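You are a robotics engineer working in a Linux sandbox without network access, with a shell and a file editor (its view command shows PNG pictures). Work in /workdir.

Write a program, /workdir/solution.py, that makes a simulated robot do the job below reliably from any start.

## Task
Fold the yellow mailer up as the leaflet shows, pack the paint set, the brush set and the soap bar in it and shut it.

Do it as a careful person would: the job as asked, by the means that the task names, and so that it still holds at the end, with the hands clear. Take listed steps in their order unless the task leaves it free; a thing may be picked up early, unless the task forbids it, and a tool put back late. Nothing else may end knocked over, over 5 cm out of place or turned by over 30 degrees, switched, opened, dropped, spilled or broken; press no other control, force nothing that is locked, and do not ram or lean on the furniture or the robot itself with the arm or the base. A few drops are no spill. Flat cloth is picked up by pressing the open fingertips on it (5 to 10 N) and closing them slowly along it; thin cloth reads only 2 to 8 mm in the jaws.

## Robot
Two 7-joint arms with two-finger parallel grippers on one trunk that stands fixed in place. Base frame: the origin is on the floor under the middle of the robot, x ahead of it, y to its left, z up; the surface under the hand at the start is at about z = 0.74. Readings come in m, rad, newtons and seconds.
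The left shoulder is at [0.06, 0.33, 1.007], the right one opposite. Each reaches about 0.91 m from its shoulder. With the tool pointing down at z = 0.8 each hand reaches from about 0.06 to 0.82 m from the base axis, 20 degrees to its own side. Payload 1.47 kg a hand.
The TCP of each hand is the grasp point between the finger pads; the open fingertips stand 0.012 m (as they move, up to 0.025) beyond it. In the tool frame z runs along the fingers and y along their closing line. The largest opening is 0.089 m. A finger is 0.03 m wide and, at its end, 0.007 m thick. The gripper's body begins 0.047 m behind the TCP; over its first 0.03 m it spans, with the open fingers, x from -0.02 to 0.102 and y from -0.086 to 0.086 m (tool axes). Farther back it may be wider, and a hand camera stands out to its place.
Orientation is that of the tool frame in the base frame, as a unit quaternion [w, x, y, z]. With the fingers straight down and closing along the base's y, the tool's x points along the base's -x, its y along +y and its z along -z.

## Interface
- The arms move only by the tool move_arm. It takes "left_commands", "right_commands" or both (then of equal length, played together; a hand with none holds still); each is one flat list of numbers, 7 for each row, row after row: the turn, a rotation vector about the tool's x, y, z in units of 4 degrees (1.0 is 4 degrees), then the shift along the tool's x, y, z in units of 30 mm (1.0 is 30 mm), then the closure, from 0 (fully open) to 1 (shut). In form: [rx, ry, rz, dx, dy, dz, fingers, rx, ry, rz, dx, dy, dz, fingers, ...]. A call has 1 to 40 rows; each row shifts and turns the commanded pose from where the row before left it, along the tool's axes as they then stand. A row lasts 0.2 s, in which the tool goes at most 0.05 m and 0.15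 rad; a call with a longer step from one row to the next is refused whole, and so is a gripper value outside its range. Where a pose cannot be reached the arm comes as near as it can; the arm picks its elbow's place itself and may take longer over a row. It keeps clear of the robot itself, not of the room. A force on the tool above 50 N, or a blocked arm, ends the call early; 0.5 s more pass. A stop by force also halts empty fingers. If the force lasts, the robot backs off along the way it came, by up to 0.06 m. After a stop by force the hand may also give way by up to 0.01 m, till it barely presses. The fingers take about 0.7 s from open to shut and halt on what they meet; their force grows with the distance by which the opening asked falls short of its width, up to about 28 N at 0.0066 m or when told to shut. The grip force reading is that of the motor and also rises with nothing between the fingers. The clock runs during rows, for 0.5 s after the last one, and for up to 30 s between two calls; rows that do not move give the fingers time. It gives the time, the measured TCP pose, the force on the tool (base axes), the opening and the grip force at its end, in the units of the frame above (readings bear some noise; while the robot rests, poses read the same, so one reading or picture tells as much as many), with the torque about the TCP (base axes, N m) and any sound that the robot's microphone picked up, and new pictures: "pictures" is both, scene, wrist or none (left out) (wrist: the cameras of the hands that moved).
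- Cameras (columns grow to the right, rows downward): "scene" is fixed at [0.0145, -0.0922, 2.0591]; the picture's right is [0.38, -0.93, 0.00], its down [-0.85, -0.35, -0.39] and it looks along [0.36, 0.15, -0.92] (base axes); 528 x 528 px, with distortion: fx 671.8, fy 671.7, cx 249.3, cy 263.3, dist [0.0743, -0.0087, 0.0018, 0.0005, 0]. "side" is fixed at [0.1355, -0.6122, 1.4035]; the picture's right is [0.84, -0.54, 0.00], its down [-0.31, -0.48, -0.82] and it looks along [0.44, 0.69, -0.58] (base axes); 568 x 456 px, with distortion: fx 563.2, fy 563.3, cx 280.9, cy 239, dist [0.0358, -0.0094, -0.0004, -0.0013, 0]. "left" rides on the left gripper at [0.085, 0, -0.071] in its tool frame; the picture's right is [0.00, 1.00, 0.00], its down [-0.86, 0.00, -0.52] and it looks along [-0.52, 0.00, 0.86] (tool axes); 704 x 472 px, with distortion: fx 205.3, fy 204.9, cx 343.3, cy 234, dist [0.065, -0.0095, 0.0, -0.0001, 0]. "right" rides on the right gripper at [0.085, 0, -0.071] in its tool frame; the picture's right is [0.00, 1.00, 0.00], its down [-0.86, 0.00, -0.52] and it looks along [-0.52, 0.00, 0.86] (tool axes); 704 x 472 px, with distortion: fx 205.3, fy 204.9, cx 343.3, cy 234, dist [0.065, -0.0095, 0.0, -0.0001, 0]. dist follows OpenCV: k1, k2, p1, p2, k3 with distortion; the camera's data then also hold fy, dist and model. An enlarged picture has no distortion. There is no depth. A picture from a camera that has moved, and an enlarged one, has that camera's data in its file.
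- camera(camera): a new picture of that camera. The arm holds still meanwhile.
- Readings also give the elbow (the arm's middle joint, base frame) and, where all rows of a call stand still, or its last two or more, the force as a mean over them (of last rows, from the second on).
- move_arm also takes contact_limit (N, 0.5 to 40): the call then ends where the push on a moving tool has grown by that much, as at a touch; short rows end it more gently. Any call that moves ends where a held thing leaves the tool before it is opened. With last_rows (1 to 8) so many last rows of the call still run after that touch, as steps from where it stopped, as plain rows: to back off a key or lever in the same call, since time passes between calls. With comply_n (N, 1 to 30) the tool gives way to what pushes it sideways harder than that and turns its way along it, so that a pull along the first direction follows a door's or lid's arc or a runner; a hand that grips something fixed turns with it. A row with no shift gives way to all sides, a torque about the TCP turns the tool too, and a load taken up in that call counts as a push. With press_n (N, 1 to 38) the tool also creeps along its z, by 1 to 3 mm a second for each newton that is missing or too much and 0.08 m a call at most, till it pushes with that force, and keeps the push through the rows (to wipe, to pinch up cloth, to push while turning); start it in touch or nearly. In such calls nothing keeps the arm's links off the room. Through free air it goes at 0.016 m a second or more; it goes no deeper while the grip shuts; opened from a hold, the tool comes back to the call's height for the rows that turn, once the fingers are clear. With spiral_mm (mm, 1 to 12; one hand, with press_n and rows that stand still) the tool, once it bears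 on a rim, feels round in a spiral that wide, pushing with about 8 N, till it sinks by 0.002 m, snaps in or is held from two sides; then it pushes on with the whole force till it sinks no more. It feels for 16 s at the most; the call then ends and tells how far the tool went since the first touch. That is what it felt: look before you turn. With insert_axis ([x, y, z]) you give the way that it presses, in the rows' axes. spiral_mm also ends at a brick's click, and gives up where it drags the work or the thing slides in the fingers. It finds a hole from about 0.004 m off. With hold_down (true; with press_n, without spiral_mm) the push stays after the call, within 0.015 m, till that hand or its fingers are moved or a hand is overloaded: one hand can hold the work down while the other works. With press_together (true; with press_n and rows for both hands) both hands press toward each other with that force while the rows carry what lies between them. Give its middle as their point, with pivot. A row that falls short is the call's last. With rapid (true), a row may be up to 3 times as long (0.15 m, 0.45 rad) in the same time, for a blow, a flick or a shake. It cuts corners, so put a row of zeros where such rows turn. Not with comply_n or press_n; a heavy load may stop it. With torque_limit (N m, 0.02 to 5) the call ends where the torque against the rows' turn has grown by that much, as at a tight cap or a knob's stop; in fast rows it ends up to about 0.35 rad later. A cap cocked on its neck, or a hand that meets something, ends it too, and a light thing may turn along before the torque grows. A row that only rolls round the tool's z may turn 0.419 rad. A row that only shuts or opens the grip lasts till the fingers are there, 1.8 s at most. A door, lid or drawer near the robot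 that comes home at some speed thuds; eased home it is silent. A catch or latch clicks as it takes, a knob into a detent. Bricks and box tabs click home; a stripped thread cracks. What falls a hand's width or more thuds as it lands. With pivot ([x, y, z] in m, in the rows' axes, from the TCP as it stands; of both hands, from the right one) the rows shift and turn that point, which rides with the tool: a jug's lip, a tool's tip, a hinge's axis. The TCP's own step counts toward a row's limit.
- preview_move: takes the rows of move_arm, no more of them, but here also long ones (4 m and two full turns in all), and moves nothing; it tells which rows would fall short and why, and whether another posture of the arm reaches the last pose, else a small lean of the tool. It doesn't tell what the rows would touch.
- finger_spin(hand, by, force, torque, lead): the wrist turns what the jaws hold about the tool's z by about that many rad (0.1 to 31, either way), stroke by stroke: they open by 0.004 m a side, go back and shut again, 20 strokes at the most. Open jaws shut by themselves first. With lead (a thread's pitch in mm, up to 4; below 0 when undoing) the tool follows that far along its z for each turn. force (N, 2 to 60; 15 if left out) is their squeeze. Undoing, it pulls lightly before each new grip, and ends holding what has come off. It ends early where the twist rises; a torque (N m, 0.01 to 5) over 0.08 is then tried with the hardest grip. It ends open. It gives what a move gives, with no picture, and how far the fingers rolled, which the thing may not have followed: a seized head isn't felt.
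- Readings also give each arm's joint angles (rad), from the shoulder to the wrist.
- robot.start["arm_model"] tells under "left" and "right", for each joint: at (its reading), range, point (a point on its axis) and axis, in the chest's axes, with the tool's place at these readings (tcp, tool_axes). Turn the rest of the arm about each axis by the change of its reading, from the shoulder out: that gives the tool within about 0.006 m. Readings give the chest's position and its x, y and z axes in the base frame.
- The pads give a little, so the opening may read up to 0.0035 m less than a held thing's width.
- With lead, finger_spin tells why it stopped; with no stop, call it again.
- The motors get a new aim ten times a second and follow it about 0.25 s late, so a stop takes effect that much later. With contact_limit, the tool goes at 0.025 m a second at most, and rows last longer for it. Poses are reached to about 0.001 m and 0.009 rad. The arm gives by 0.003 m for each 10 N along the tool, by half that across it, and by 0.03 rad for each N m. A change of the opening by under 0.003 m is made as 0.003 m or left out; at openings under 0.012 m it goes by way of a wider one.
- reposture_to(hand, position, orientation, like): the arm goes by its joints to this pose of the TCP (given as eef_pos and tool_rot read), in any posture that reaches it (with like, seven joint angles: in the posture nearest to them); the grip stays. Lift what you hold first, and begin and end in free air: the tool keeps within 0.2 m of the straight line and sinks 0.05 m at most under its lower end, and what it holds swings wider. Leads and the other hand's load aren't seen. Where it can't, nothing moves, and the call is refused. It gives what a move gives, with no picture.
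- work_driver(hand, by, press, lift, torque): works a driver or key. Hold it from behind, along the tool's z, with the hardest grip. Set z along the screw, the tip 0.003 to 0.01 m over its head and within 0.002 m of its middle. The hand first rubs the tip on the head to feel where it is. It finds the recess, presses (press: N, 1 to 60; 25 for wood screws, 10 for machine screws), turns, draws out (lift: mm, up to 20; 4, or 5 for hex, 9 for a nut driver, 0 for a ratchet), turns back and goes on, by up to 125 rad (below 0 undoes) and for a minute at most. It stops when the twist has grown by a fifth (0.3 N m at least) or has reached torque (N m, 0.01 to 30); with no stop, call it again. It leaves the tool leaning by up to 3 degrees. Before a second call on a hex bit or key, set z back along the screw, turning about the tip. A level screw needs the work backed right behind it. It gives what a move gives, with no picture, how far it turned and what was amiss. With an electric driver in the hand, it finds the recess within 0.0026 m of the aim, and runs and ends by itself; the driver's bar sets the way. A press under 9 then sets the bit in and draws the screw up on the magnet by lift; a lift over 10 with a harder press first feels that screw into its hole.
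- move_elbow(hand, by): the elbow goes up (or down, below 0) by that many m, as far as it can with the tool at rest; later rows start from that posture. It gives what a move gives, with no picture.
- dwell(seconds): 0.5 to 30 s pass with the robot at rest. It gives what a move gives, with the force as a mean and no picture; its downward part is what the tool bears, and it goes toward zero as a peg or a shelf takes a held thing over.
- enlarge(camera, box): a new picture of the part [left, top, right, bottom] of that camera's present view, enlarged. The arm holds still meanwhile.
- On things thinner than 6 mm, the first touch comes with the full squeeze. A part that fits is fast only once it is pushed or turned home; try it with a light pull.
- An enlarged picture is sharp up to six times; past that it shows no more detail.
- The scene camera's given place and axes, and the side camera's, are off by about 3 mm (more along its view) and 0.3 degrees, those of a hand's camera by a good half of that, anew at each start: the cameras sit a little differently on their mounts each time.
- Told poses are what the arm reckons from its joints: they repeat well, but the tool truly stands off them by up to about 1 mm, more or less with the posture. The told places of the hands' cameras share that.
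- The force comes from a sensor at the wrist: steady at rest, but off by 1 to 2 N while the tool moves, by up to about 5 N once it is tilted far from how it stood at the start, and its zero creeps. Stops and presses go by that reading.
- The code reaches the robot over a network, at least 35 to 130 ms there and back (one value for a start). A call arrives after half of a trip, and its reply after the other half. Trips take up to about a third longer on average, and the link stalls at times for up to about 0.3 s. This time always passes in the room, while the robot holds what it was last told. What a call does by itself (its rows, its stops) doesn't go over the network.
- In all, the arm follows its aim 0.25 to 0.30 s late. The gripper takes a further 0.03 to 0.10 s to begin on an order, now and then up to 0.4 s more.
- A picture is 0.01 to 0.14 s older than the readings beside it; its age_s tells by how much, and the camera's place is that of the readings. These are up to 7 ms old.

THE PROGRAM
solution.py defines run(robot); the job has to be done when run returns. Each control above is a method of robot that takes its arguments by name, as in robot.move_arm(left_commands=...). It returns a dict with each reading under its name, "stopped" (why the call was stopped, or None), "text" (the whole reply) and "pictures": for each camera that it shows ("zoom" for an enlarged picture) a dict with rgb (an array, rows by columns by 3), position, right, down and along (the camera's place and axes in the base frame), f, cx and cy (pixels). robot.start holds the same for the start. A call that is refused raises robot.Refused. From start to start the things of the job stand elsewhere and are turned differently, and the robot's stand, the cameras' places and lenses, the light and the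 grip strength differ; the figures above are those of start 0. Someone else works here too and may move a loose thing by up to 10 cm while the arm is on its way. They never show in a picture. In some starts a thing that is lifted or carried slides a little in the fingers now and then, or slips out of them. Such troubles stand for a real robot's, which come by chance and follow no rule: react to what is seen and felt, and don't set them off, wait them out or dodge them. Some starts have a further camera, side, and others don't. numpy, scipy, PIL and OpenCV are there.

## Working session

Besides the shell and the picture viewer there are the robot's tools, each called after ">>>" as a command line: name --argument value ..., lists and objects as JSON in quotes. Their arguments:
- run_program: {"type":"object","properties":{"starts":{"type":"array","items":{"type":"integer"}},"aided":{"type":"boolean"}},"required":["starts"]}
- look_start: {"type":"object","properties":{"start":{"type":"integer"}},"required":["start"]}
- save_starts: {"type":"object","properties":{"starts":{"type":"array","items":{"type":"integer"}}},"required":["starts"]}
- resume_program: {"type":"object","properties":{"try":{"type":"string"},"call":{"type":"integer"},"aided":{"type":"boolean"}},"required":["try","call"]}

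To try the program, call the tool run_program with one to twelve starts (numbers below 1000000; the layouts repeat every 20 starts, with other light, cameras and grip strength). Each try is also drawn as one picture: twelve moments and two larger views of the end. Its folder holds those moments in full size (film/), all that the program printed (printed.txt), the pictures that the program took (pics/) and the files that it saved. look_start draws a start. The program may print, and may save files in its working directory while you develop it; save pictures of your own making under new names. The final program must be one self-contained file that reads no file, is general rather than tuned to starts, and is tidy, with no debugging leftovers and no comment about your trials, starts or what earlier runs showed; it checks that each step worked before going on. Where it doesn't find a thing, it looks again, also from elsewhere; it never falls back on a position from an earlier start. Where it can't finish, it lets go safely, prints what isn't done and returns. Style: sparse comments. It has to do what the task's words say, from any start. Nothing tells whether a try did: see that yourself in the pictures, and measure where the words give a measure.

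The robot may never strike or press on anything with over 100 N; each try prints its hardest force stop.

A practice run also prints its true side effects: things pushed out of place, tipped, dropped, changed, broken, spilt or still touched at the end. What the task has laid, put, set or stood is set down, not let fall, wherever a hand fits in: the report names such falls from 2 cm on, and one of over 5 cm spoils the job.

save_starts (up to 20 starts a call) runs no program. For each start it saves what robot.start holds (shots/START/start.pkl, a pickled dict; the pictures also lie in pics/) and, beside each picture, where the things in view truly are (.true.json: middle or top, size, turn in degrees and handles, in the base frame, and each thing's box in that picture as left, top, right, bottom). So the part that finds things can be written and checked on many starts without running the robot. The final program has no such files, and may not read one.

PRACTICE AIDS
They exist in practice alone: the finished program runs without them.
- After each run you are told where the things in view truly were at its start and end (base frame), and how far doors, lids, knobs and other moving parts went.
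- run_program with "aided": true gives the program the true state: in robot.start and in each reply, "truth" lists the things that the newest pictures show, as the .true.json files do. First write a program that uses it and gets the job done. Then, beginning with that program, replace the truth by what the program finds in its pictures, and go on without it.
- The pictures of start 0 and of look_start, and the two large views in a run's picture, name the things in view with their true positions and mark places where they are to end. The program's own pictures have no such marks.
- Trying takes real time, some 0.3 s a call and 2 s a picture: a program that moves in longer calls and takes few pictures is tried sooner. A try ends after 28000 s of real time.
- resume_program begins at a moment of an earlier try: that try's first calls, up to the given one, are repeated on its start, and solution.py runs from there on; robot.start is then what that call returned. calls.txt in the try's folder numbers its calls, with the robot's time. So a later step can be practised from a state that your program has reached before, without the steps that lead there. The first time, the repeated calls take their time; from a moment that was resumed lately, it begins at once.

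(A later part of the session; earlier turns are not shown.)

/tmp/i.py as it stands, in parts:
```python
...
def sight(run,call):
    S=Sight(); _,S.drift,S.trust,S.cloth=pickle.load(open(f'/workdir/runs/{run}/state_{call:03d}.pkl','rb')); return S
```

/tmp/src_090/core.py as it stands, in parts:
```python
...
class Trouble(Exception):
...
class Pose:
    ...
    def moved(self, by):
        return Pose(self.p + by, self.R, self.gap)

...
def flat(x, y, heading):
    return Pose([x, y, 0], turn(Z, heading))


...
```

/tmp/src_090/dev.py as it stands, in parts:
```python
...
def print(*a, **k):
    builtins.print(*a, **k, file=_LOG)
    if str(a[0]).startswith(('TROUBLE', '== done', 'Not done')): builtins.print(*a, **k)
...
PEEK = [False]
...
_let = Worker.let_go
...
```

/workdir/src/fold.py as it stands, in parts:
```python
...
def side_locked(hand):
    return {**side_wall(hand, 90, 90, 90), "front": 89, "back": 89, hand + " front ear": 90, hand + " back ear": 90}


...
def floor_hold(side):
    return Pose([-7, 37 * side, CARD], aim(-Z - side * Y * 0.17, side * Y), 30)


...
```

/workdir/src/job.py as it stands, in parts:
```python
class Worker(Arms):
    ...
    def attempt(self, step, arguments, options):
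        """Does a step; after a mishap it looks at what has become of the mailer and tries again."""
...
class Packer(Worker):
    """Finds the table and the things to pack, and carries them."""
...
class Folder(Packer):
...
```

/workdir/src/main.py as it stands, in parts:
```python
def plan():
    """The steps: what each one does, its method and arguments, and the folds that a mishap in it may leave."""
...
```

```bash
cd /workdir; cat src/dev.py; tail -25 solution.py
```

```text
import pickle, time, builtins
_LOG = open('log.txt', 'w', buffering=1)
def print(*a, **k):
    builtins.print(*a, **k, file=_LOG)
    if str(a[0]).startswith(('TROUBLE', '== done', 'Not done')): builtins.print(*a, **k)
np.set_printoptions(precision=1, suppress=True, linewidth=200)
JOINTS = [False]; HI = np.array([3.054, 2.06, 3.054, 3.16, 3.054, 3.1, 3.054]); LO = -np.array([3.054, 2.02, 3.054, 0.05, 3.054, 1.66, 3.054])
VERB = [False]; NC = [0]; TR = {}; NOW = {}; BASE = [0]
def _log(s, hands, stopped):
    for h in hands:
        m = s.pose(h); a = s.aimed[h]; e = m.tcp() - a.tcp(); ea = np.degrees(Rotation.from_matrix(a.R.T @ m.R).magnitude())
        for l in s.last['text'].split('\n'):
            if l.startswith(h + ' hand') and 'stopped' not in l: print(f' #{NC[0]}', l[:190], np.array(s.last[h + '_joint angles']))
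        q = np.array(s.last[h + '_joint angles']); near = (np.minimum(q - LO, HI - q) < 0.2).any()
        if near or JOINTS[0]: print(f' #{NC[0]} {h[0]} q', np.array2string(q, precision=2))
        if VERB[0] or stopped and 'as much as' not in stopped or np.linalg.norm(e) > 12 and s.force(h)[2] < 25 or ea > 4:
            print(f" #{NC[0]} t{s.last['clock']:.0f} {h[0]} {m.p} e{e} a{ea:.1f} F{s.force(h)} g{s.gap(h):.1f} {(stopped or '')[:110]}")
Arms.log = _log
_call = Arms.call
def _c(s, name, **kw):
    r = _call(s, name, **kw); NC[0] += 1; _take(r)
    if name == 'reposture_to' and (JOINTS[0] or kw['like'] == REST): print(f' #{NC[0]} reposture', kw['hand'], np.array(r[kw['hand'] + '_joint angles']))
    for l in r.get('text', '').split('\n'):
        if re.search('sound|click|thud|crack|heard', l): print(f' #{NC[0]} SOUND', l[:150])
    return r
def _take(r):
    for t in r.get('truth') or []:
        n = t['name'].replace('yellow mailer ', ''); TR[n] = t
        if 'now' in t: NOW[n] = t['now']
Arms.call = _c
def _name(n): return n.replace(' wall', '').replace('lid wing', 'wing').replace(' flap', '')
def _sh(n): return ''.join(w[0] for w in n.split()) if ' ' in n else n
def _truth():
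    if 'yellow mailer' not in TR: return None
    m = TR['yellow mailer']; return flat(m['centre'][0] * 1e3, m['centre'][1] * 1e3, m['yaw'] + 90)
def _angles(folds=None):
    return ' '.join(f"{_sh(_name(n))}:{a:.0f}" + (f"/{folds.get(_name(n), 0):.0f}" if folds and abs(folds.get(_name(n), 0) - a) > 3 else '') for n, a in sorted(NOW.items()) if (abs(a) > 2 and abs(a - 90) > 2.5) or folds and abs(folds.get(_name(n), 0) - a) > 3)
_look = Worker.look
def _l(s, *a, **k):
    NOW.clear(); TR.pop('yellow mailer', None); before = (s.box, dict(s.folds), dict(s.loose), s.sight.drift.copy(), s.sight.trust.copy())
    try: return _look(s, *a, **k)
    finally:
        t = _truth(); b = s.box or flat(0, 0, 0)
        pickle.dump(dict(pictures={v.name: v.picture for v in s.views}, box=before[0] and (before[0].p, before[0].heading), folds=before[1], loose=before[2], drift=before[3], trust=before[4], cloth=s.sight.cloth,
                         truth=t and (t.p, t.heading), now={_name(n): a for n, a in NOW.items()}), open(f'look_{NC[0]:03d}.pkl', 'wb'))
        print(f'  look #{NC[0]} {s.sight.share:.2f} {vec(*b.p[:2], b.heading)}', *([] if t is None else ['err', vec(*(b.p - t.p)[:2], wrap(b.heading - t.heading)), 'tilt %d' % TR['yellow mailer']['tilt'] if TR['yellow mailer']['tilt'] else '', _angles(s.folds)]))
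Worker.look = _l
PEEK = [False]
def _tab(hand):
    N = {_name(n): a for n, a in NOW.items()}
    if not all(f'{hand} {p}' in N for p in ('outer', 'top', 'inner')): return ''
    a = np.cumsum([N[f'{hand} {p}'] for p in ('outer', 'top', 'inner')]); L = vec(63, 7, 63.8)
    return f'TAB v{93 + L @ cos(a):.1f} z{1.3 + L @ sin(a):.1f}'
def _note(s, tag, *hands):
    more = []
    if PEEK[0] is True or PEEK[0] and tag in PEEK[0]:
        NOW.clear(); s.call('camera', camera='scene')
        for h in hands: s.call('camera', camera=h)
        t = _truth(); more = [t and vec(*t.p[:2], t.heading), ' '.join(f"{_sh(_name(n))}:{a:.1f}" for n, a in sorted(NOW.items()) if abs(a) > 2 and (NOW.get('lid', 0) < 15 or re.search('lid|tuck', n))), _tab(hands[0]) if hands else '']; keep(s)
    print('  ', tag, f'#{NC[0]}', *[f"{h[0]} {(s.box.inverse() @ s.pose(h)).p} g{s.gap(h):.1f} F{s.force(h)}" for h in (SIDE if more else hands)], *more)
Arms.note = _note
def _pack(v):
    if isinstance(v, Pose): return ('Pose', v.p, v.R, v.gap)
    return {k: _pack(x) for k, x in v.items()} if isinstance(v, dict) else v
def _unpack(v):
    if isinstance(v, tuple) and len(v) == 4 and isinstance(v[0], str): return Pose(*v[1:])
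    return {k: _unpack(x) for k, x in v.items()} if isinstance(v, dict) else v
def keep(A):
    d = {k: _pack(v) for k, v in vars(A).items() if k not in ('robot', 'last', 'sight', 'views')}
    pickle.dump((d, A.sight.drift, A.sight.trust, A.sight.cloth), open(f'state_{NC[0]:03d}.pkl', 'wb'))
def restore(A, run, call, fix=lambda A: vars(A).setdefault("packed", {})):
    import glob
    d, A.sight.drift, A.sight.trust, A.sight.cloth = pickle.load(open(glob.glob(f'/workdir/runs/{run}*/state_{call:03d}.pkl')[0], 'rb'))
    vars(A).update({k: _unpack(v) for k, v in d.items()}); NC[0] = call; fix(A)
def stages(A, first=0, last=99):
    for i, s in list(enumerate(plan()))[first:last + 1]:
        keep(A); print(f'== {i} {s[1:3]} #{NC[0]} t{A.last["clock"]:.0f}', time.strftime('%M:%S'))
        if not A.attempt(*s[1:]): return print('Not done', s[0], NC[0])
    keep(A); print('== done', NC[0], 'mishaps', MISHAPS)
MISHAPS = []
_let = Worker.let_go
def _lg(s):
    import sys
    e = sys.exc_info()[1]; MISHAPS.append(f'#{NC[0]} {str(e)[:50]}'); print('  MISHAP', f'#{NC[0]}', *[f'{h[0]} {s.pose(h).p} g{s.gap(h):.1f} F{s.force(h)} {np.array(s.last[h + "_joint angles"])}' for h in SIDE])
    NOW.clear(); s.shoot(); print('   truly', _angles(), *[f"{n} {vec(*TR[n]['centre']) * 1e3 - Z * 740}" for n in ITEMS if n in TR]); keep(s)
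    _let(s)
Worker.let_go = _lg
def preview(A, hand, poses):
    t = [A.aimed[hand]] + poses
    r = A.robot.preview_move(**{hand + '_commands': [x for a, b in zip(t, t[1:]) for x in A.row(a, b)]})
    return r['text'] if isinstance(r, dict) else str(r)
def run(robot):
    A = Folder(robot)
    try: trial(A)
    except (Trouble, robot.Refused) as e:
        print('TROUBLE', f'#{NC[0]}', e, *[np.array(A.last[h + '_joint angles']) for h in SIDE]); NOW.clear(); A.shoot(); print(_angles())
    for a, b in ((44, 59), (59, 64), (64, 69), (69, 74)) if many else ((44, 74),):
        A.move("left", [tuck_in(x) for x in steps(a, b, 2.5)], speed=30); P(f'lid{b}')
    if many: A.move("left", lid_push(80), speed=30); P('open')
    A.move("left", [lid_push(a) for a in np.linspace(80, 93, 4)], speed=30, rest=1); P('shut')
def walls(A, tag, *cams):
    NOW.clear(); TR.clear(); A.shoot(); N = {_name(n): a for n, a in NOW.items()}; t = _truth() or A.box
    w = [(TR[n]['centre'][0] * 1e3 - t.p[0] - 61.5) for n in ('left lid wing', 'right lid wing') if n in TR]
    print('  ', tag, *[f"{h[0]} aim{(A.box.inverse() @ A.aimed[h]).p} at{(A.box.inverse() @ A.pose(h)).p} g{A.gap(h):.1f} F{A.force(h)}" for h in cams], 'back~%.1f' % (90 - np.mean(w) / 2.16) if w else '',
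          *[f'{_sh(k)}:{N[k]:.1f}' for k in N if re.search('^front|^back|ear|(%s) (top|inner|outer)' % (cams[-1] if cams else 'x'), k)], vec(*t.p[:2], t.heading))
def trial(A):
    PEEK[0] = {'half','low','pinched','swept','rolled'}; A.items = {}; A.packed = {}
    A.box = flat(520.5, 1, 0); A.edge = 300; A.bench = flat(520, 0, 0); A.clear = lambda *a: None
    A.folds.update(side_locked('right')); A.folds.update({'left front ear': 84, 'left back ear': 84, 'left outer': 27})
    A.aimed['right'] = A.box @ floor_hold(-1).moved(-Z * 5)
    A.sight.cloth = pickle.load(open('/workdir/runs/090_start77/state_284.pkl', 'rb'))[3]
    _let(A); first = A.roll_side; tries = [0]
    def step(h):
        tries[0] += 1
        if tries[0] == 1: raise Trouble('pretend')
        if tries[0] > 3: raise SystemExit
        first(h)
    A.roll_side = step
    s = list(plan())[6]
    try: print(A.attempt(*s[1:]))
    except SystemExit: pass
```

```bash
cd /workdir; (cat /tmp/built.py; cat <<'E'
def trial(A):
    PEEK[0] = {'half','low','pinched','swept','rolled'}; A.items = {}; A.packed = {}
    A.box = flat(520.5, 1, 0); A.edge = 300; A.bench = flat(520, 0, 0); Packer.clear = lambda *a: None
    A.folds.update(side_locked('right')); A.folds.update({'left front ear': 84, 'left back ear': 84, 'left outer': 27})
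    A.aimed['right'] = A.box @ floor_hold(-1).moved(-Z * 5)
    A.sight.cloth = pickle.load(open('/workdir/runs/090_start77/state_284.pkl', 'rb'))[3]
    _let(A); first = Folder.roll_side; tries = [0]
    def step(s, h):
        tries[0] += 1
        if tries[0] == 1: raise Trouble('pretend')
        if tries[0] > 3: raise SystemExit
        first(s, h)
    Folder.roll_side = step
    s = list(plan())[6]
    try: print(A.attempt(*s[1:]))
    except SystemExit: pass
E
) | ./mk; ls runs | tail -5
```

```text
090_start86
091_start69
092_start77
093_start69
094_start77
```

>>> resume_program --try "079_start77" --call 294 --aided true

```text
start 77: the program ran to its end; ended at 854 s after 186 calls; force stops 1, the hardest at 69 N; side effects: none; picture: runs/095_start77/film.png
truly, at the start (base frame, m): yellow mailer middle [0.474, 0.013, 0.741], turned -60.0 degrees; paint set middle [0.462, 0.258, 0.749], turned 58.0 degrees; yellow mailer inside top [0.477, 0.015, 0.743], turned -60.0 degrees; brush set middle [0.459, -0.476, 0.748], turned -21.0 degrees; soap bar middle [0.602, 0.367, 0.749], turned 167.0 degrees; yellow mailer right inner wall middle [0.571, -0.155, 0.741], turned to 0.0 degrees (shut 90.0, open 0.0); yellow mailer right wall top middle [0.554, -0.125, 0.741], turned to 0.0 degrees (shut 90.0, open 0.0); yellow mailer right outer wall middle [0.536, -0.095, 0.741], turned to 0.0 degrees (shut 90.0, open 0.0); yellow mailer right front ear middle [0.453, -0.135, 0.741], turned to -0.0 degrees (shut 90.0, open 0.0); yellow mailer right back ear middle [0.612, -0.043, 0.741], turned to 0.0 degrees (shut 90.0, open 0.0); yellow mailer left wall top middle [0.394, 0.151, 0.741], turned to 0.0 degrees (shut 90.0, open 0.0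); yellow mailer left inner wall middle [0.376, 0.181, 0.741], turned to 0.0 degrees (shut 90.0, open 0.0); yellow mailer left outer wall middle [0.411, 0.121, 0.741], turned to 0.0 degrees (shut 90.0, open 0.0); yellow mailer left back ear middle [0.494, 0.16, 0.741], turned to 0.0 degrees (shut 90.0, open 0.0); yellow mailer left front ear middle [0.336, 0.068, 0.741], turned to -0.0 degrees (shut 90.0, open 0.0); yellow mailer right lid wing middle [0.687, 0.015, 0.741], turned to 0.0 degrees (shut 90.0, open 0.0)
truly, at the end (base frame, m): yellow mailer middle [0.521, -0.058, 0.741], turned -72.0 degrees; paint set middle [0.52, 0.504, 0.749], turned 0.0 degrees; yellow mailer inside top [0.524, -0.056, 0.743], turned -72.0 degrees; brush set middle [0.459, -0.476, 0.748], turned -21.0 degrees; soap bar middle [0.521, 0.41, 0.749], turned -180.0 degrees; yellow mailer right wall top middle [0.548, -0.144, 0.804], turned to 90.7 degrees (shut 90.0, open 0.0); yellow mailer right front ear middle [0.514, -0.154, 0.773], turned to 89.5 degrees (shut 90.0, open 0.0); yellow mailer right lid wing middle [0.613, -0.139, 0.865], turned to 0.2 degrees (shut 90.0, open 0.0); yellow mailer right outer wall middle [0.549, -0.147, 0.773], turned to 89.5 degrees (shut 90.0, open 0.0); yellow mailer right inner wall middle [0.547, -0.14, 0.773], turned to 88.6 degrees (shut 90.0, open 0.0); yellow mailer left lid wing middle [0.55, 0.062, 0.865], turned to -1.3 degrees (shut 90.0, open 0.0); yellow mailer left wall top middle [0.48, 0.071, 0.793], turned to 34.9 degrees (shut 90.0, open 0.0); yellow mailer right back ear middle [0.581, -0.133, 0.773], turned to 89.5 degrees (shut 90.0, open 0.0); yellow mailer tuck flap middle [0.581, -0.038, 0.952], turned to 1.5 degrees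 (shut 90.0, open 0.0); yellow mailer front wall middle [0.461, -0.077, 0.773], turned to 87.4 degrees (shut 90.0, open 0.0); yellow mailer left inner wall middle [0.487, 0.047, 0.813], turned to 62.4 degrees (shut 90.0, open 0.0)
truly, parts that move: yellow mailer right inner wall turns from 90 (shut) to 0 (open) degrees: 0 at the start, 0 to 88.6 on the way, 88.6 at the end; yellow mailer right wall top turns from 90 (shut) to 0 (open) degrees: 0 at the start, 0 to 91.4 on the way, 90.7 at the end; yellow mailer right outer wall turns from 90 (shut) to 0 (open) degrees: 0 at the start, 0 to 89.6 on the way, 89.5 at the end; yellow mailer right front ear turns from 90 (shut) to 0 (open) degrees: -0 at the start, -0 to 89.5 on the way, 89.5 at the end; yellow mailer right back ear turns from 90 (shut) to 0 (open) degrees: 0 at the start, 0 to 89.5 on the way, 89.5 at the end; yellow mailer left wall top turns from 90 (shut) to 0 (open) degrees: 0 at the start, 0 to 99.4 on the way, 34.9 at the end; yellow mailer left inner wall turns from 90 (shut) to 0 (open) degrees: 0 at the start, 0 to 113.8 on the way, 62.4 at the end; yellow mailer left outer wall turns from 90 (shut) to 0 (open) degrees: 0 at the start, 0 to 90.4 on the way, 49.1 at the end
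```

```bash
cd /workdir; cat runs/095_start77/log.txt | cut -c1-330; cat dev/crop.py; ls runs/095_start77/pics | head -100 | tr '\n' ' '
```

```text
 #7 reposture left [ 0.1 -0.3 -0.5  2.3  0.4  1.4  1.1]
roll side: pretend
  MISHAP #8 l [400.2 369.9 264.8] g88.9 F[-1.4 -0.7 -1.5] [ 0.1 -0.3 -0.5  2.3  0.4  1.4  1.1] r [ 399.  -370.6  263.1] g88.4 F[0.6 0.  0.1] [ 0.  -0.3 -0.4  2.3  0.4  1.4  1. ]
   truly lbe:84 lfe:84 li:17 lo:49 lt:54 soap bar [521. 410.   9.] paint set [520. 504.   9.] brush set [ 459. -476.    8.]
  look #16 0.86 [523.2  -0.8   0.3] err [ 3.2 -1.8  0.3]  lbe:84 lfe:84 li:17/66 lo:49 lt:54/45 ro:90/94
  look #20 0.86 [522.   -2.9  -0. ] err [ 2.  -3.9 -0. ]  back:87 front:87 lbe:84 lfe:84 li:17/66 ro:90/94
   rolled #33 l [-4.9 76.2 63.5] g74.1 F[-6.2  7.5 10.8] r [ -5.3 -37.9   4.9] g30.4 F[-3.2 -3.5 15.2] [521.   1.   0.] back:87.4 front:87.3 lbe:88.3 lfe:88.2 li:25.6 lo:78.0 lt:50.3 rbe:89.5 rfe:89.5 ri:88.0 ro:89.5 rt:91.3 TAB v44.5 z96.5
   held #33 l [-4.9 76.2 63.5] g74.1 F[-6.2  7.5 10.8] r [ -5.3 -37.9   4.9] g30.4 F[-3.2 -3.5 15.2]
   half #37 l [-4.1 77.4 45.9] g66.8 F[-2.8  8.   7. ] r [ -4.7 -38.2   4.9] g30.4 F[-2.6 -4.  15.1] [522.   0.   0.] back:87.5 front:87.4 lbe:87.7 lfe:87.6 li:37.5 lo:72.6 lt:66.9 ri:88.0 ro:89.5 rt:91.3 TAB v42.8 z69.3
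 #40 t647 l [517.3  82.6   8.3] e[1.3 3.6 0.6] a0.4 F[0.  0.2 0.6] g31.7 stopped in row 4 (left hand): the held thing left the tool; the commanded pose is now the measured one
   pressed again #41 r [ -3.8 -37.2   5. ] g29.9 F[-0.7 -3.4 13.1]
   low #45 l [-4.6 83.8  8. ] g32.5 F[0.9 3.5 2.3] r [ -3.9 -37.2   5.2] g29.9 F[-0.9 -3.3 13.2] [522.  -1.   0.] back:89.0 front:88.4 lbe:90.0 lfe:90.0 li:104.8 lo:90.4 lt:54.4 ri:88.0 ro:89.6 rt:91.3 TAB v64.6 z8.5
   pinched #50 l [-5.  92.7  9.1] g9.1 F[-1.   5.5  1.8] r [ -3.9 -37.2   5.2] g29.9 F[-0.7 -3.4 13. ] [522.  -1.   0.] back:89.0 front:88.4 lfe:89.8 li:112.9 lo:90.3 lt:67.1 ri:88.0 ro:89.6 rt:91.3 TAB v86.5 z3.2
   swept #54 l [-5.9 92.2  5. ] g14.0 F[ 0.3 -0.8  1.9] r [ -3.8 -37.    5.3] g29.9 F[-0.8 -3.2 13.4] [522.  -1.   0.] back:89.0 front:88.4 lfe:89.6 li:107.7 lo:89.8 lt:69.3 ri:88.1 ro:89.6 rt:91.3 TAB v83.1 z3.1
   swept #58 l [-6.1 92.1  5.6] g14.3 F[-0.5  0.2  1.4] r [ -3.5 -37.2   5.3] g29.9 F[-0.3 -3.2 13. ] [522.  -1.   0.] back:89.0 front:88.4 lfe:89.6 li:108.5 lo:89.8 lt:68.4 ri:88.1 ro:89.6 rt:91.3 TAB v83.0 z3.2
   swept #62 l [-5.7 91.8  5.5] g13.5 F[1.2 0.6 1.2] r [ -3.4 -37.3   5.2] g29.9 F[-0.2 -3.1 13. ] [523.  -1.   0.] back:89.0 front:88.4 lfe:89.8 li:108.6 lo:90.3 lt:68.5 ri:88.1 ro:89.6 rt:91.3 TAB v83.2 z3.1
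   swept #66 l [-6.2 91.7  5.2] g13.5 F[0.5 0.7 1.8] r [ -3.2 -37.3   5. ] g29.9 F[ 0.2 -3.1 12.6] [523.  -1.   0.] back:89.0 front:88.4 lfe:89.6 li:108.3 lo:90.0 lt:69.1 ri:88.1 ro:89.6 rt:91.3 TAB v83.6 z3.1
   low #70 l [-5.9 82.5  7.3] g34.1 F[-1.   4.   0.5] r [ -3.2 -37.3   5. ] g29.9 F[-0.2 -3.5 12.9] [523.  -1.   0.] back:89.0 front:88.4 lfe:90.0 li:97.2 lo:90.4 lt:61.9 ri:88.1 ro:89.6 rt:91.3 TAB v64.0 z7.8
   pinched #75 l [-5.5 88.4  9.1] g9.1 F[-0.4  0.4  0.3] r [ -7.  -36.6  16.9] g29.6 F[0.9 0.  0.1] [522.  -5.   0.] back:89.0 front:88.4 lfe:89.7 li:113.1 lo:90.1 lt:66.8 ri:88.1 ro:89.6 rt:91.3 TAB v86.5 z3.2
   swept #79 l [-6.2 90.7  4.9] g14.0 F[-0.2 -0.2  1.8] r [ -7.  -36.6  16.9] g29.6 F[1.  0.2 0.1] [522.  -2.   0.] back:89.0 front:88.5 lfe:89.6 li:108.4 lo:89.8 lt:68.8 ri:88.1 ro:89.6 rt:91.3 TAB v83.4 z3.1
   swept #83 l [-6.2 90.3  4.8] g14.0 F[-0.1  0.3  2.9] r [ -7.  -36.5  16.9] g29.6 F[0.9 0.2 0.1] [522.  -2.   0.] back:89.0 front:88.5 lfe:89.6 li:108.0 lo:89.8 lt:69.1 ri:88.1 ro:89.6 rt:91.3 TAB v83.2 z3.1
   swept #87 l [-7.  90.2  4.1] g14.0 F[-0.2  0.5  1.4] r [ -7.  -36.6  16.9] g29.6 F[ 0.9  0.2 -0.1] [522.  -2.   0.] back:89.0 front:88.5 lfe:89.6 li:107.8 lo:89.8 lt:69.1 ri:88.1 ro:89.6 rt:91.3 TAB v83.0 z3.1
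   swept #91 l [-6.3 89.5  4.7] g14.0 F[-0.4 -0.1  1.4] r [ -7.  -36.6  16.9] g29.6 F[0.7 0.2 0. ] [522.  -3.   0.] back:89.0 front:88.5 lfe:89.6 li:107.8 lo:89.8 lt:69.3 ri:88.1 ro:89.6 rt:91.3 TAB v83.2 z3.1
   low #95 l [-6.6 78.2  7.3] g34.1 F[0.  0.4 0.4] r [ -6.9 -36.6  16.9] g29.6 F[0.8 0.2 0.1] [521.  -7.   0.] back:89.0 front:88.5 lfe:89.4 li:97.0 lo:88.4 lt:61.9 ri:88.1 ro:89.6 rt:91.3 TAB v64.1 z8.9
   pinched #100 l [-6.1 87.1  8.2] g9.1 F[0.9 2.6 0.6] r [ -5.6 -36.5   4.9] g30.4 F[-3.5 -2.5 13.3] [521.  -6.   0.] back:89.0 front:88.5 lfe:89.7 li:112.9 lo:90.1 lt:67.0 ri:88.1 ro:89.6 rt:91.3 TAB v86.4 z3.2
   swept #104 l [-6.5 88.7  4.9] g14.0 F[-0.5 -1.2  1.6] r [ -5.4 -36.4   5. ] g30.4 F[-3.  -2.1 13.7] [522.  -6.   0.] back:89.0 front:88.5 lfe:89.6 li:109.8 lo:89.9 lt:69.2 ri:88.1 ro:89.6 rt:91.3 TAB v85.3 z3.0
   swept #108 l [-6.6 88.7  4.3] g13.5 F[-0.2 -0.5  0.6] r [ -5.4 -36.3   5.1] g30.4 F[-2.9 -2.  13.8] [522.  -6.   0.] back:89.0 front:88.5 lfe:89.6 li:108.8 lo:89.9 lt:70.2 ri:88.1 ro:89.6 rt:91.3 TAB v85.3 z2.9
   swept #112 l [-6.8 88.   5.1] g14.0 F[-0.3 -1.1  2.5] r [ -5.3 -36.3   5.1] g30.4 F[-2.8 -1.9 13.8] [522.  -6.   0.] back:89.0 front:88.5 lfe:89.6 li:108.7 lo:89.9 lt:69.4 ri:88.1 ro:89.6 rt:91.3 TAB v84.3 z3.0
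   swept #116 l [-6.8 87.7  5.1] g14.0 F[-0.3 -0.9  1.2] r [ -5.2 -36.3   5.1] g30.4 F[-2.3 -1.8 13.5] [522.  -6.   0.] back:89.0 front:88.5 lfe:89.6 li:108.4 lo:89.8 lt:69.4 ri:88.1 ro:89.6 rt:91.3 TAB v84.0 z3.0
   low #120 l [-6.3 77.7  7.8] g33.5 F[-0.3  1.6  0.9] r [ -5.2 -36.3   5.1] g30.4 F[-2.4 -1.8 13.5] [522.  -6.   0.] back:89.0 front:88.5 lfe:90.0 li:96.8 lo:90.4 lt:62.2 ri:88.1 ro:89.6 rt:91.3 TAB v63.9 z7.8
   pinched #125 l [-6.2 85.   8.9] g9.1 F[-0.3  0.1  0. ] r [ -6.4 -36.6  17. ] g29.6 F[0.7 0.2 0.1] [521.  -8.   0.] back:89.0 front:88.5 lfe:89.7 li:113.2 lo:90.1 lt:66.7 ri:88.1 ro:89.6 rt:91.3 TAB v86.5 z3.3
   swept #129 l [-5.9 88.   4.7] g14.0 F[ 0.  -0.1  0.6] r [ -6.4 -36.6  17. ] g29.6 F[ 0.8  0.1 -0.1] [521.  -5.   0.] back:89.0 front:88.5 lfe:89.6 li:107.7 lo:89.8 lt:69.4 ri:88.1 ro:89.6 rt:91.3 TAB v83.2 z3.1
   swept #133 l [-5.7 87.2  5.1] g14.0 F[-0.2  0.6  2.1] r [ -6.4 -36.6  17. ] g29.6 F[ 0.5  0.1 -0.1] [522.  -5.   0.] back:89.0 front:88.5 lfe:89.6 li:108.8 lo:89.8 lt:68.2 ri:88.1 ro:89.6 rt:91.3 TAB v83.2 z3.2
   swept #137 l [-5.9 86.5  5.2] g14.0 F[ 0.1 -0.4  2.4] r [ -6.4 -36.7  17. ] g29.6 F[ 0.6  0.1 -0.1] [522.  -6.   0.] back:89.0 front:88.5 lfe:89.6 li:108.5 lo:89.8 lt:68.5 ri:88.1 ro:89.6 rt:91.3 TAB v83.2 z3.2
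   swept #141 l [-6.  86.3  5.1] g14.0 F[0.6 0.6 2.2] r [ -6.4 -36.6  17. ] g29.6 F[ 0.6  0.1 -0.1] [522.  -6.   0.] back:89.0 front:88.5 lfe:89.6 li:108.4 lo:89.9 lt:68.3 ri:88.1 ro:89.6 rt:91.3 TAB v82.8 z3.2
  look #147 0.41 [522.   -2.9  -0. ] err [ -0.  -13.9  -0. ] tilt 17 lfe:89/84 li:91/66 lo:86/51 lt:52/45 ro:90/94
roll side: the mailer isn't seen as it should be
  MISHAP #147 l [515.5  78.7  83.5] g32.5 F[-0.2 -0.1 -0.1] [-0.5  0.7  1.1  2.  -0.7  1.  -2.2] r [514.5 -51.6  85.2] g29.6 F[ 0.4  0.1 -0.1] [0.4 0.3 0.1 2.  0.2 0.7 1.9]
   truly lo:86 lt:52 soap bar [521. 410.   9.] paint set [520. 504.   9.] brush set [ 459. -476.    8.]
 #156 reposture left [ 0.1 -0.3 -0.5  2.3  0.4  1.4  1.1]
  look #160 0.90 [527.1 -23.   -0.4] err [ 3.1 -1.  -0.4]  lbe:86 lfe:86 li:63 lo:52 lt:35/44 ro:90/97
  look #164 0.85 [526.4 -24.9  -1.1] err [ 2.4 -2.9 -1.1]  lbe:86 lfe:86 li:63 ro:90/97
 #173 t833 l [557.4  78.3 158.3] e[ 33.1 -11.5  66.8] a15.4 F[-1.6 -0.2  1.7] g87.6 stopped in row 4 (left hand): the force on the tool passed its limit at 69 N (the readings are from after the 
roll side: stopped in row 4 (left hand): the force on the tool passed its limit at 69 N (the readings are from after the stop); the commanded pose is now the measured one
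  MISHAP #173 l [557.4  78.3 158.3] g87.6 F[-1.6 -0.2  1.7] [-1.   0.9  1.4  2.1 -0.6  0.6 -2.3] r [517.3 -56.    7.8] g29.9 F[ 0.8 -0.4 -0.1] [0.4 0.4 0.1 2.1 0.2 0.5 1.9]
   truly front:87 lbe:85 lfe:84 li:62 lo:49 soap bar [521. 410.   9.] paint set [520. 504.   9.] brush set [ 459. -476.    8.]
 #177 t835 r [517.7 -55.9   8.6] e[-1.4  5.6 13.4] a1.7 F[ 0.3 -0.1 -0.1] g46.0 
 #178 t836 r [516.  -70.4  87.3] e[-3.   4.4 13.2] a1.9 F[ 0.6  0.  -0.5] g46.0 
 #182 reposture left [ 0.1 -0.3 -0.5  2.3  0.4  1.4  1.1]
  look #186 0.88 [524.4 -59.6  17.5] err [ 3.4 -1.6 -0.5]  front:87 li:62/66 lo:49 lt:35/43 ro:90/97
import sys,glob,json,numpy as np
from PIL import Image, ImageDraw
# crop.py RUN:START 'n1,n2..' [cols] [size] [radius mm] [x y z]: crops around a point -> /tmp/a.png
r,s=sys.argv[1].split(':'); d=glob.glob(f'/workdir/runs/{int(r):03d}_start{s}')[0]
fs=[f for p in sys.argv[2].split(',') for f in sorted(glob.glob(f'{d}/pics/{p}*.png'))]
a=sys.argv[3:]+[None]*6; c=int(a[0] or 3); S=int(a[1] or 480); R=float(a[2] or 200); P=np.array([float(a[3] or 525),float(a[4] or 0),740+float(a[5] or 40)])/1e3
W=Image.new('RGB',(S*min(c,len(fs)),S*((len(fs)+c-1)//c)))
for k,f in enumerate(fs):
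    j=json.load(open(f[:-3]+'json')); q=P-j['position']; x,y,z=(q@j[n] for n in('right','down','along')); z=max(z,.03)
    u,v,h=j['cx']+j['f']*x/z,j['cy']+j['f']*y/z,min(j['f']*R/1e3/z,300)
    im=Image.open(f).convert('RGB').crop((u-h,v-h,u+h,v+h)).resize((S,S),Image.LANCZOS)
    if 'scene' not in f and 'side' not in f and j['down'][2]>0: im=im.rotate(180)
    ImageDraw.Draw(im).text((4,4),f.split('/')[-1][:-4],fill='red'); W.paste(im,(k%c*S,k//c*S))
W.save('/tmp/a.png')
347_scene.json 347_scene.png 348_left.json 348_left.png 349_right.json 349_right.png 352_scene.json 352_scene.png 353_left.json 353_left.png 354_right.json 354_right.png 356_scene.json 356_scene.png 357_left.json 357_left.png 358_right.json 358_right.png 369_scene.json 369_scene.png 370_left.json 370_left.png 371_right.json 371_right.png 373_scene.json 373_scene.png 374_left.json 374_left.png 375_right.json 375_right.png 381_scene.json 381_scene.png 382_left.json 382_left.png 383_right.json 383_right.png 386_scene.json 386_scene.png 387_left.json 387_left.png 388_right.json 388_right.png 390_scene.json 390_scene.png 391_left.json 391_left.png 392_right.json 392_right.png 394_scene.json 394_scene.png 395_left.json 395_left.png 396_right.json 396_right.png 398_scene.json 398_scene.png 399_left.json 399_left.png 400_right.json 400_right.png 402_scene.json 402_scene.png 403_left.json 403_left.png 404_right.json 404_right.png 406_scene.json 406_scene.png 407_left.json 407_left.png 408_right.json 408_right.png 411_scene.json 411_scene.png 412_left.json 412_left.png 413_right.json 413_right.png 415_scene.json 415_scene.png 416_left.json 416_left.png 417_right.json 417_right.png 419_scene.json 419_scene.png 420_left.json 420_left.png 421_right.json 421_right.png 423_scene.json 423_scene.png 424_left.json 424_left.png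 425_right.json 425_right.png 427_scene.json 427_scene.png 428_left.json 428_left.png 
```

```bash
cd /workdir; for s in 77 69 25; do grep -E "^== (5|6|7)|rolled|held|half|low|pinched|swept|seated|SOUND" runs/090_start$s/log.txt | cut -c1-300 | head -32; echo; done; diff /tmp/src_090/fold.py src/fold.py; diff /tmp/src_090/job.py src/job.py
```

```text
 #136 t253 l [441.   39.3  34.7] e[-0.8 -1.9  1.5] a0.3 F[-0.6  0.8  0.4] g69.2 stopped in row 2 (left hand): the held thing left the tool; the commanded pose is now the measured one
== 5 ('roll_side', ('right',)) #212 t451 38:10
   rolled #242 l [-5.1 36.3  5.2] g31.2 F[-4.7  3.7 15.4] r [ -6.2 -71.   58.1] g68.9 F[-0.3  0.2  3. ] [520.  -2.   0.] back:72.2 front:78.2 lbe:84.0 lfe:82.6 rbe:103.0 rfe:100.8 ri:23.4 ro:92.4 rt:53.8 TAB v21.8 z79.7
   held #251 l [ 2.4 93.6 50. ] g28.1 F[-0.7  0.5  9.6] r [ -5.9 -71.2  57.7] g68.4 F[ 0.7 -0.6  1.7] [520.  -2.   0.] lbe:86.0 lfe:83.5 rbe:90.0 rfe:90.0 ri:22.9 ro:90.4 rt:57.2 TAB v23.7 z78.6
   low #257 l [ 2.1 93.5 49.2] g28.1 F[-0.6  0.3  8.4] r [ -5.6 -82.7   8.8] g32.5 F[ 0.1 -0.4  2.9] [520.  -2.   0.] front:87.6 lbe:85.9 lfe:83.4 rbe:89.5 rfe:89.5 ri:62.6 ro:89.3 rt:98.2 TAB v65.1 z3.4
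   pinched #261 l [ 1.4 93.6 48.5] g28.1 F[-1.1  0.3  8. ] r [ -5.7 -89.7   9.7] g9.6 F[0.9 0.2 3.2] [520.  -1.   0.] front:88.0 lbe:86.5 lfe:84.0 rbe:89.6 rfe:89.6 ri:107.8 ro:89.9 rt:72.3 TAB v86.4 z2.6
 #262 SOUND heard: click, click
   swept #265 l [ 1.5 93.7 48.2] g28.1 F[-0.8  0.4  7.4] r [ -6.4 -93.    5. ] g14.0 F[0.2 0.6 0.2] [521.  -2.   0.] front:88.5 lbe:85.6 lfe:82.8 rbe:89.6 rfe:89.6 ri:98.8 ro:89.7 rt:81.5 TAB v86.4 z1.6
   swept #269 l [ 1.4 93.9 48.1] g28.3 F[-0.7  0.5  7.2] r [ -6.5 -92.4   4.7] g14.0 F[0.8 1.  0.3] [522.  -2.   1.] front:88.7 lbe:85.3 lfe:82.3 rbe:89.6 rfe:89.5 ri:96.0 ro:89.6 rt:83.5 TAB v85.5 z1.3
   seated #276 r [ -3.5 -87.3  64.8] g0.0 F[-7.1 -6.7 26.9]
== 6 ('roll_side', ('left',)) #284 t552 40:41
   rolled #314 l [-5.9 71.6 58.2] g68.1 F[-0.8 -0.6  0.5] r [ -5.3 -36.1   4.9] g30.7 F[-3.6 -2.8 15.5] [520.   4.   0.] front:88.3 lbe:89.8 lfe:89.9 li:12.7 lo:90.3 lt:66.8 rbe:89.5 rfe:89.5 ri:86.9 ro:89.6 rt:92.4 TAB v23.4 z78.3
   held #317 l [-5.9 71.6 58.2] g68.1 F[-0.8 -0.6  0.5] r [ -5.3 -36.1   4.9] g30.7 F[-3.6 -2.8 15.5] [520.   4.   0.] front:88.3 lbe:89.8 lfe:89.9 li:12.6 lo:90.3 lt:67.0 rbe:89.5 rfe:89.5 ri:86.9 ro:89.6 rt:92.4 TAB v23.4 z78.2
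   low #323 l [-5.3 83.9  9.9] g32.8 F[-1.7  2.6  5.3] r [ -5.3 -36.    5. ] g30.7 F[-3.3 -2.7 15.5] [520.   4.   0.] front:88.3 lbe:89.9 lfe:89.9 li:59.6 lo:90.3 lt:99.3 rbe:89.5 rfe:89.5 ri:86.9 ro:89.6 rt:92.4 TAB v63.1 z3.5
   pinched #327 l [-5.2 92.8 10.5] g9.1 F[-0.9  4.8  6.1] r [ -5.2 -36.    5. ] g30.7 F[-3.3 -2.5 15.3] [520.   4.   0.] front:88.3 lbe:89.7 lfe:89.7 li:108.2 lo:90.1 lt:71.9 rbe:89.5 rfe:89.5 ri:86.9 ro:89.6 rt:92.4 TAB v86.5 z2.7
 #328 SOUND heard: click, click
   swept #331 l [-6.2 92.4  5. ] g14.0 F[-0.2  0.2  0.5] r [ -4.6 -35.9   4.9] g30.7 F[-2.9 -2.9 15.5] [521.   4.   0.] front:89.1 lbe:89.5 lfe:89.5 li:97.8 lo:89.6 lt:81.5 rbe:89.5 rfe:89.5 ri:86.9 ro:89.6 rt:92.4 TAB v85.3 z1.6
   swept #335 l [-6.  92.   4.9] g14.0 F[-0.4  1.5  1.1] r [ -4.5 -35.9   4.9] g30.7 F[-2.7 -2.7 15.4] [521.   4.   0.] front:89.3 lbe:89.5 lfe:89.5 li:96.5 lo:89.6 lt:82.8 rbe:89.5 rfe:89.5 ri:86.9 ro:89.6 rt:92.4 TAB v85.3 z1.4
 #338 t621 r [513.5 -44.6  54.7] e[ -0.4   2.6 -10.4] a0.2 F[0.7 0.3 0.4] g29.9 stopped in row 3 (right hand): the held thing left the tool; the commanded pose is now the measured one
   seated #343 l [-3.8 87.  64.9] g0.0 F[-7.6  6.5 25.8]
== 7 ('pack', ('soap bar',)) #351 t645 43:10

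 #12 t36 l [518.6 409.3  39.1] e[-1.4 -0.6  0.2] a0.3 F[ 0.2 -0.2  0.2] g48.4 stopped in row 5 (left hand): the held thing left the tool; the commanded pose is now the measured one
raise front: stopped in row 5 (left hand): the held thing left the tool; the commanded pose is now the measured one
 #127 t223 l [536.2  41.1  32.8] e[-0.7  0.7  0.3] a0.2 F[ 0.1  0.  -0.3] g69.2 stopped in row 2 (left hand): the held thing left the tool; the commanded pose is now the measured one
== 5 ('roll_side', ('right',)) #203 t415 37:38
   rolled #233 l [-5.  36.9  5.4] g31.2 F[-5.1  2.8 15.5] r [ -6.1 -72.2  58.2] g68.8 F[ 0.2 -0.2  2.8] [521.  -3.   0.] back:71.5 front:78.5 lbe:83.3 lfe:81.8 rbe:103.5 rfe:103.1 ri:25.9 ro:92.7 rt:51.7 TAB v21.5 z79.1
   held #242 l [ 3.3 94.3 47.8] g29.2 F[-1.   0.5 10.2] r [ -6.1 -71.9  57.7] g68.4 F[0.1 0.  1.4] [521.  -3.   0.] lbe:84.1 lfe:82.0 rbe:90.0 rfe:90.0 ri:25.0 ro:90.4 rt:56.0 TAB v23.6 z77.7
   low #248 l [ 2.6 94.  47.7] g29.2 F[-0.2 -0.4  8.4] r [ -5.6 -83.9   8.9] g32.4 F[-0.4 -2.   2.6] [521.  -3.   0.] front:89.8 lbe:84.1 lfe:82.0 rbe:89.5 rfe:89.5 ri:62.6 ro:89.2 rt:98.1 TAB v65.0 z3.5
   pinched #252 l [ 2.5 94.4 47.2] g29.2 F[-0.4  0.4  7.4] r [ -6.1 -90.3  10.2] g9.2 F[-0.1 -0.5  4.2] [521.  -1.   0.] front:90.5 lbe:85.0 lfe:83.0 rbe:89.6 rfe:89.6 ri:109.7 ro:90.0 rt:70.4 TAB v86.5 z2.8
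 #253 SOUND heard: click, click
   swept #256 l [ 2.4 94.3 47.2] g29.2 F[-0.9  0.2  8. ] r [ -6.3 -92.9   4.7] g13.6 F[ 0.4  0.7 -0.7] [522.  -2.   0.] front:90.4 lbe:84.6 lfe:82.4 rbe:89.6 rfe:89.6 ri:98.9 ro:89.7 rt:81.0 TAB v86.0 z1.6
   swept #260 l [ 2.4 94.4 47.2] g29.2 F[-0.6  0.2  7.8] r [ -5.6 -92.8   4.7] g13.6 F[ 0.1  0.4 -0.1] [522.  -2.   0.] front:90.4 lbe:84.7 lfe:82.5 rbe:89.6 rfe:89.6 ri:96.9 ro:89.7 rt:83.3 TAB v86.3 z1.4
   seated #266 r [ -4.  -87.1  65.3] g0.0 F[-7.4 -5.  24. ]
== 6 ('roll_side', ('left',)) #274 t513 40:03
   rolled #304 l [-5.8 71.5 57.3] g68.0 F[ 0.5 -0.4  1.4] r [ -5.2 -36.3   5.1] g31.2 F[-4.6 -3.2 15.3] [520.   1.   0.] front:88.2 lbe:90.0 lfe:90.0 li:12.6 lo:90.4 lt:67.4 rbe:89.5 rfe:89.5 ri:87.2 ro:89.6 rt:92.1 TAB v23.2 z77.6
   held #307 l [-5.8 71.5 57.3] g68.0 F[ 0.5 -0.4  1.4] r [ -5.2 -36.3   5.1] g31.2 F[-4.6 -3.2 15.3] [520.   1.   0.] front:88.2 lbe:90.0 lfe:90.0 li:12.5 lo:90.4 lt:67.5 rbe:89.5 rfe:89.5 ri:87.2 ro:89.6 rt:92.1 TAB v23.2 z77.6
   low #313 l [-6.2 82.1  8.4] g32.4 F[0.  0.3 1.4] r [ -5.  -36.1   5.1] g30.8 F[-4.5 -3.2 15.2] [520.   2.   0.] front:88.3 lbe:89.5 lfe:89.5 li:63.9 lo:89.4 lt:97.0 rbe:89.5 rfe:89.5 ri:87.2 ro:89.6 rt:92.1 TAB v65.2 z3.5
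   pinched #317 l [-6.2 90.7  9.8] g9.2 F[0.2 2.8 2.7] r [ -5.  -36.1   5.1] g30.8 F[-4.2 -3.1 15.2] [520.   2.   0.] front:88.3 lbe:89.6 lfe:89.6 li:109.1 lo:90.0 lt:71.0 rbe:89.5 rfe:89.5 ri:87.2 ro:89.6 rt:92.1 TAB v86.5 z2.8
 #318 SOUND heard: click, click
   swept #321 l [-6.  92.7  4.7] g14.0 F[-0.1 -1.  -0.3] r [ -5.  -35.9   5. ] g30.8 F[-3.6 -2.6 14.9] [520.   2.   0.] front:89.0 lbe:89.5 lfe:89.5 li:98.0 lo:89.6 lt:81.8 rbe:89.5 rfe:89.5 ri:87.2 ro:89.6 rt:92.1 TAB v85.9 z1.5
   swept #325 l [-6.4 92.   4.9] g14.0 F[-0.3 -0.2 -0.4] r [ -4.9 -35.9   5. ] g30.8 F[-3.4 -2.5 14.8] [520.   2.   0.] front:89.0 lbe:89.5 lfe:89.5 li:96.0 lo:89.6 lt:83.3 rbe:89.5 rfe:89.5 ri:87.2 ro:89.6 rt:92.1 TAB v85.3 z1.4
 #328 t583 r [511.3 -45.9  53.6] e[ -0.7   1.6 -11.9] a0.2 F[-0.1  0.  -0.7] g30.0 stopped in row 3 (right hand): the held thing left the tool; the commanded pose is now the measured one
   seated #333 l [-4.1 86.4 65.5] g0.0 F[-8.5  6.  26.9]
== 7 ('pack', ('soap bar',)) #341 t608 42:34
== done 483 mishaps ['#12 stopped in row 5 (left hand): the held thing left ']

 #80 t153 l [489.   40.5  33.1] e[-0.1 -0.9 -0.9] a0.3 F[ 0.3 -0.5  0.4] g69.7 stopped in row 2 (left hand): the held thing left the tool; the commanded pose is now the measured one
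== 5 ('roll_side', ('right',)) #156 t354 36:02
   rolled #186 l [-5.4 36.2  5.3] g31.3 F[-4.5  3.3 16. ] r [ -6.  -71.7  57.9] g68.8 F[0.  0.7 4.1] [521.   0.   0.] back:71.7 front:78.0 lbe:83.9 lfe:82.2 rbe:102.4 rfe:99.7 ri:26.2 ro:92.2 rt:52.3 TAB v21.9 z78.6
   held #195 l [ 2.8 93.4 48.4] g28.3 F[-0.3  0.8  8.9] r [ -6.2 -71.5  57.5] g68.3 F[0.2 0.2 2.6] [521.   0.   0.] lbe:85.6 lfe:82.9 rbe:90.0 rfe:90.0 ri:25.3 ro:90.4 rt:55.8 TAB v23.6 z77.6
   low #201 l [ 2.3 93.3 47.9] g28.3 F[-0.4  0.2  8.4] r [ -6.2 -81.9   9. ] g32.9 F[-0.5  0.1  3.1] [521.   0.   0.] front:91.2 lbe:85.8 lfe:83.1 rbe:89.6 rfe:89.6 ri:61.3 ro:89.9 rt:98.5 TAB v64.1 z3.4
   pinched #205 l [ 2.1 93.1 47.6] g28.3 F[-0.5 -0.1  8. ] r [ -5.6 -90.   10.2] g9.2 F[-1.  -1.5  5.4] [521.   0.   0.] front:91.3 lbe:86.3 lfe:83.8 rbe:89.6 rfe:89.6 ri:110.2 ro:90.0 rt:69.9 TAB v86.5 z2.9
 #206 SOUND heard: click, click
   swept #209 l [ 1.9 93.  47.5] g28.3 F[-0.7 -0.1  7.8] r [ -5.9 -93.2   4.7] g14.0 F[0.8 0.8 0.1] [522.   0.   0.] front:91.2 lbe:85.7 lfe:83.0 rbe:89.6 rfe:89.6 ri:99.2 ro:89.7 rt:81.0 TAB v86.3 z1.6
   swept #213 l [ 1.9 93.1 47.4] g28.3 F[-0.6  0.   7.8] r [ -5.7 -92.7   4.8] g14.0 F[0.2 0.8 0.1] [522.  -1.   0.] front:91.2 lbe:85.6 lfe:82.8 rbe:89.6 rfe:89.6 ri:96.9 ro:89.6 rt:82.9 TAB v85.8 z1.4
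   seated #219 r [ -3.7 -86.9  65.2] g0.0 F[-6.8 -4.6 24.2]
== 6 ('roll_side', ('left',)) #227 t456 38:31
   rolled #257 l [-6.1 71.  57.2] g68.1 F[-0.3 -0.1  1.6] r [ -5.5 -36.5   5.2] g30.8 F[-4.1 -3.2 16.3] [521.   3.   0.] front:88.4 lbe:89.8 lfe:89.8 li:11.1 lo:90.3 lt:69.0 rbe:89.5 rfe:89.5 ri:87.0 ro:89.6 rt:92.4 TAB v23.2 z77.4
   held #260 l [-6.1 71.  57.2] g68.1 F[-0.3 -0.1  1.6] r [ -5.5 -36.5   5.2] g30.8 F[-4.1 -3.2 16.3] [521.   3.   0.] front:88.4 lbe:89.8 lfe:89.8 li:11.1 lo:90.3 lt:69.0 rbe:89.5 rfe:89.5 ri:87.0 ro:89.6 rt:92.4 TAB v23.2 z77.4
   low #266 l [-5.9 83.   9. ] g32.9 F[-0.3  1.7  3.9] r [ -5.4 -36.5   5.2] g30.8 F[-3.8 -2.7 15.9] [521.   3.   0.] front:88.4 lbe:89.5 lfe:89.5 li:62.1 lo:89.3 lt:98.5 rbe:89.5 rfe:89.5 ri:87.0 ro:89.6 rt:92.4 TAB v64.9 z3.4
   pinched #270 l [-5.8 90.9  9.6] g9.2 F[0.3 3.  3.1] r [ -5.3 -36.4   5.2] g30.8 F[-3.8 -2.9 16.3] [521.   3.   0.] front:88.4 lbe:89.6 lfe:89.6 li:109.1 lo:90.0 lt:71.0 rbe:89.5 rfe:89.5 ri:87.0 ro:89.6 rt:92.4 TAB v86.5 z2.8
 #271 SOUND heard: click, click
   swept #274 l [-6.4 92.4  5. ] g13.6 F[ 0.1 -0.6 -0.1] r [ -5.2 -36.4   5.2] g30.8 F[-3.8 -2.9 16.2] [521.   3.   0.] front:89.2 lbe:89.5 lfe:89.5 li:98.1 lo:89.6 lt:81.2 rbe:89.5 rfe:89.5 ri:87.0 ro:89.6 rt:92.4 TAB v85.3 z1.6
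   swept #278 l [-6.1 92.3  4.7] g13.6 F[ 0.3 -0.1  0.1] r [ -5.1 -36.4   5.2] g30.8 F[-3.6 -2.5 16. ] [521.   3.   0.] front:89.3 lbe:89.5 lfe:89.5 li:96.3 lo:89.6 lt:83.0 rbe:89.5 rfe:89.5 ri:87.0 ro:89.6 rt:92.4 TAB v85.3 z1.4
 #281 t528 r [512.9 -44.8  53.4] e[ -0.7   1.8 -11.8] a0.2 F[-0.4  0.2  0.8] g29.9 stopped in row 3 (right hand): the held thing left the tool; the commanded pose is now the measured one
   seated #285 l [-3.8 86.3 65.2] g0.0 F[-6.4  6.4 24.6]
== 7 ('pack', ('soap bar',)) #293 t551 40:56

100c100
<     outer = np.interp(angle, [60, 90, 150, 175], [10, 6, 5, 1.5])
---
>     outer = np.interp(angle, [60, 90, 150, 175], [10, 7, 6, 1.5])
105c105
<     return Pose([5 - 5 * part, 95 * side, 68 - 16 * part], aim(-Z, side * Y), 58 - 30 * part)
---
>     return Pose([5 - 6.5 * part, 95 * side, 68 - 16 * part], aim(-Z, side * Y), 58 - 30 * part)
531,532c531,537
<     def roll(self, hand, path):
<         need(not self.move(hand, path, speed=40, options={"contact_limit": 11}), f"the {hand} inner wall is stuck")
---
>     def roll(self, hand, start, end):
>         """Swings the inner wall on; where it snags, it is eased back and tried again."""
>         for _ in range(3):
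>             if not self.move(hand, [side_roll(SIDE[hand], a) for a in steps(start, end, 5)], speed=40, options={"contact_limit": 11}):
>                 return
>             self.move(hand, side_roll(SIDE[hand], start), speed=40)
>         raise Trouble(f"the {hand} inner wall is stuck")
537,539c542,543
<         self.move(hand, [ear_press(SIDE[hand], t) for t in np.linspace(0, 1, 6)], speed=15)
<         self.press(hand, 14)
<         need(self.force(hand)[2] > 5, f"the {hand} ears aren't held down")
---
>         self.move(hand, [ear_press(SIDE[hand], t) for t in np.linspace(0, 1, 6)], speed=15, rest=1)
>         need(self.force(hand)[2] > 2, f"the {hand} ears aren't held down")
544,545d547
<         self.roll(hand, [side_roll(side, 155), side_pinch(side, 33, -5)])
<         self.note("low", hand, OTHER[hand])
549c551
<         for _ in range(3 if self.gap(hand) < 14 else 0):
---
>         for _ in range(4 if self.gap(hand) < 14 else 0):
556c558,559
<     def roll_side(self, hand):
---
>     def raise_side(self, hand):
>         """Brings a side wall upright, with its inner wall level over the mailer."""
580a584,591
> 
>     def roll_side(self, hand):
>         side, holder = SIDE[hand], OTHER[hand]
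>         self.raise_side(hand)
>         firm = eased = self.aimed[holder]
>         if self.folds[holder + " inner"] < 45:
>             # The near ears must be right down while the wall's top folds, but the end walls mustn't pinch it afterwards.
>             firm, eased = firm.moved(-Z * 9), firm.moved(-Z)
582,583c593,597
<         self.roll(hand, [side_roll(side, a) for a in steps(85, 145, 10)])
<         self.clicks, holding = 0, self.aimed[holder]
---
>         self.roll(hand, 85, 115)
>         self.note("half", hand, holder)
>         self.go(**{holder: firm}, speed=15, rest=1)
>         self.roll(hand, 115, 155)
>         self.clicks = 0
585,586c599,602
<         for lift in (0, 20, 0, 20, 0):
<             self.go(**{holder: holding.moved(Z * lift)}, speed=20)
---
>         for lift in (0, 20, 0, 20):
>             self.move(hand, side_pinch(side, 33, -5), speed=25)
>             self.note("low", hand, holder)
>             self.go(**{holder: eased.moved(Z * lift)}, speed=20)
```

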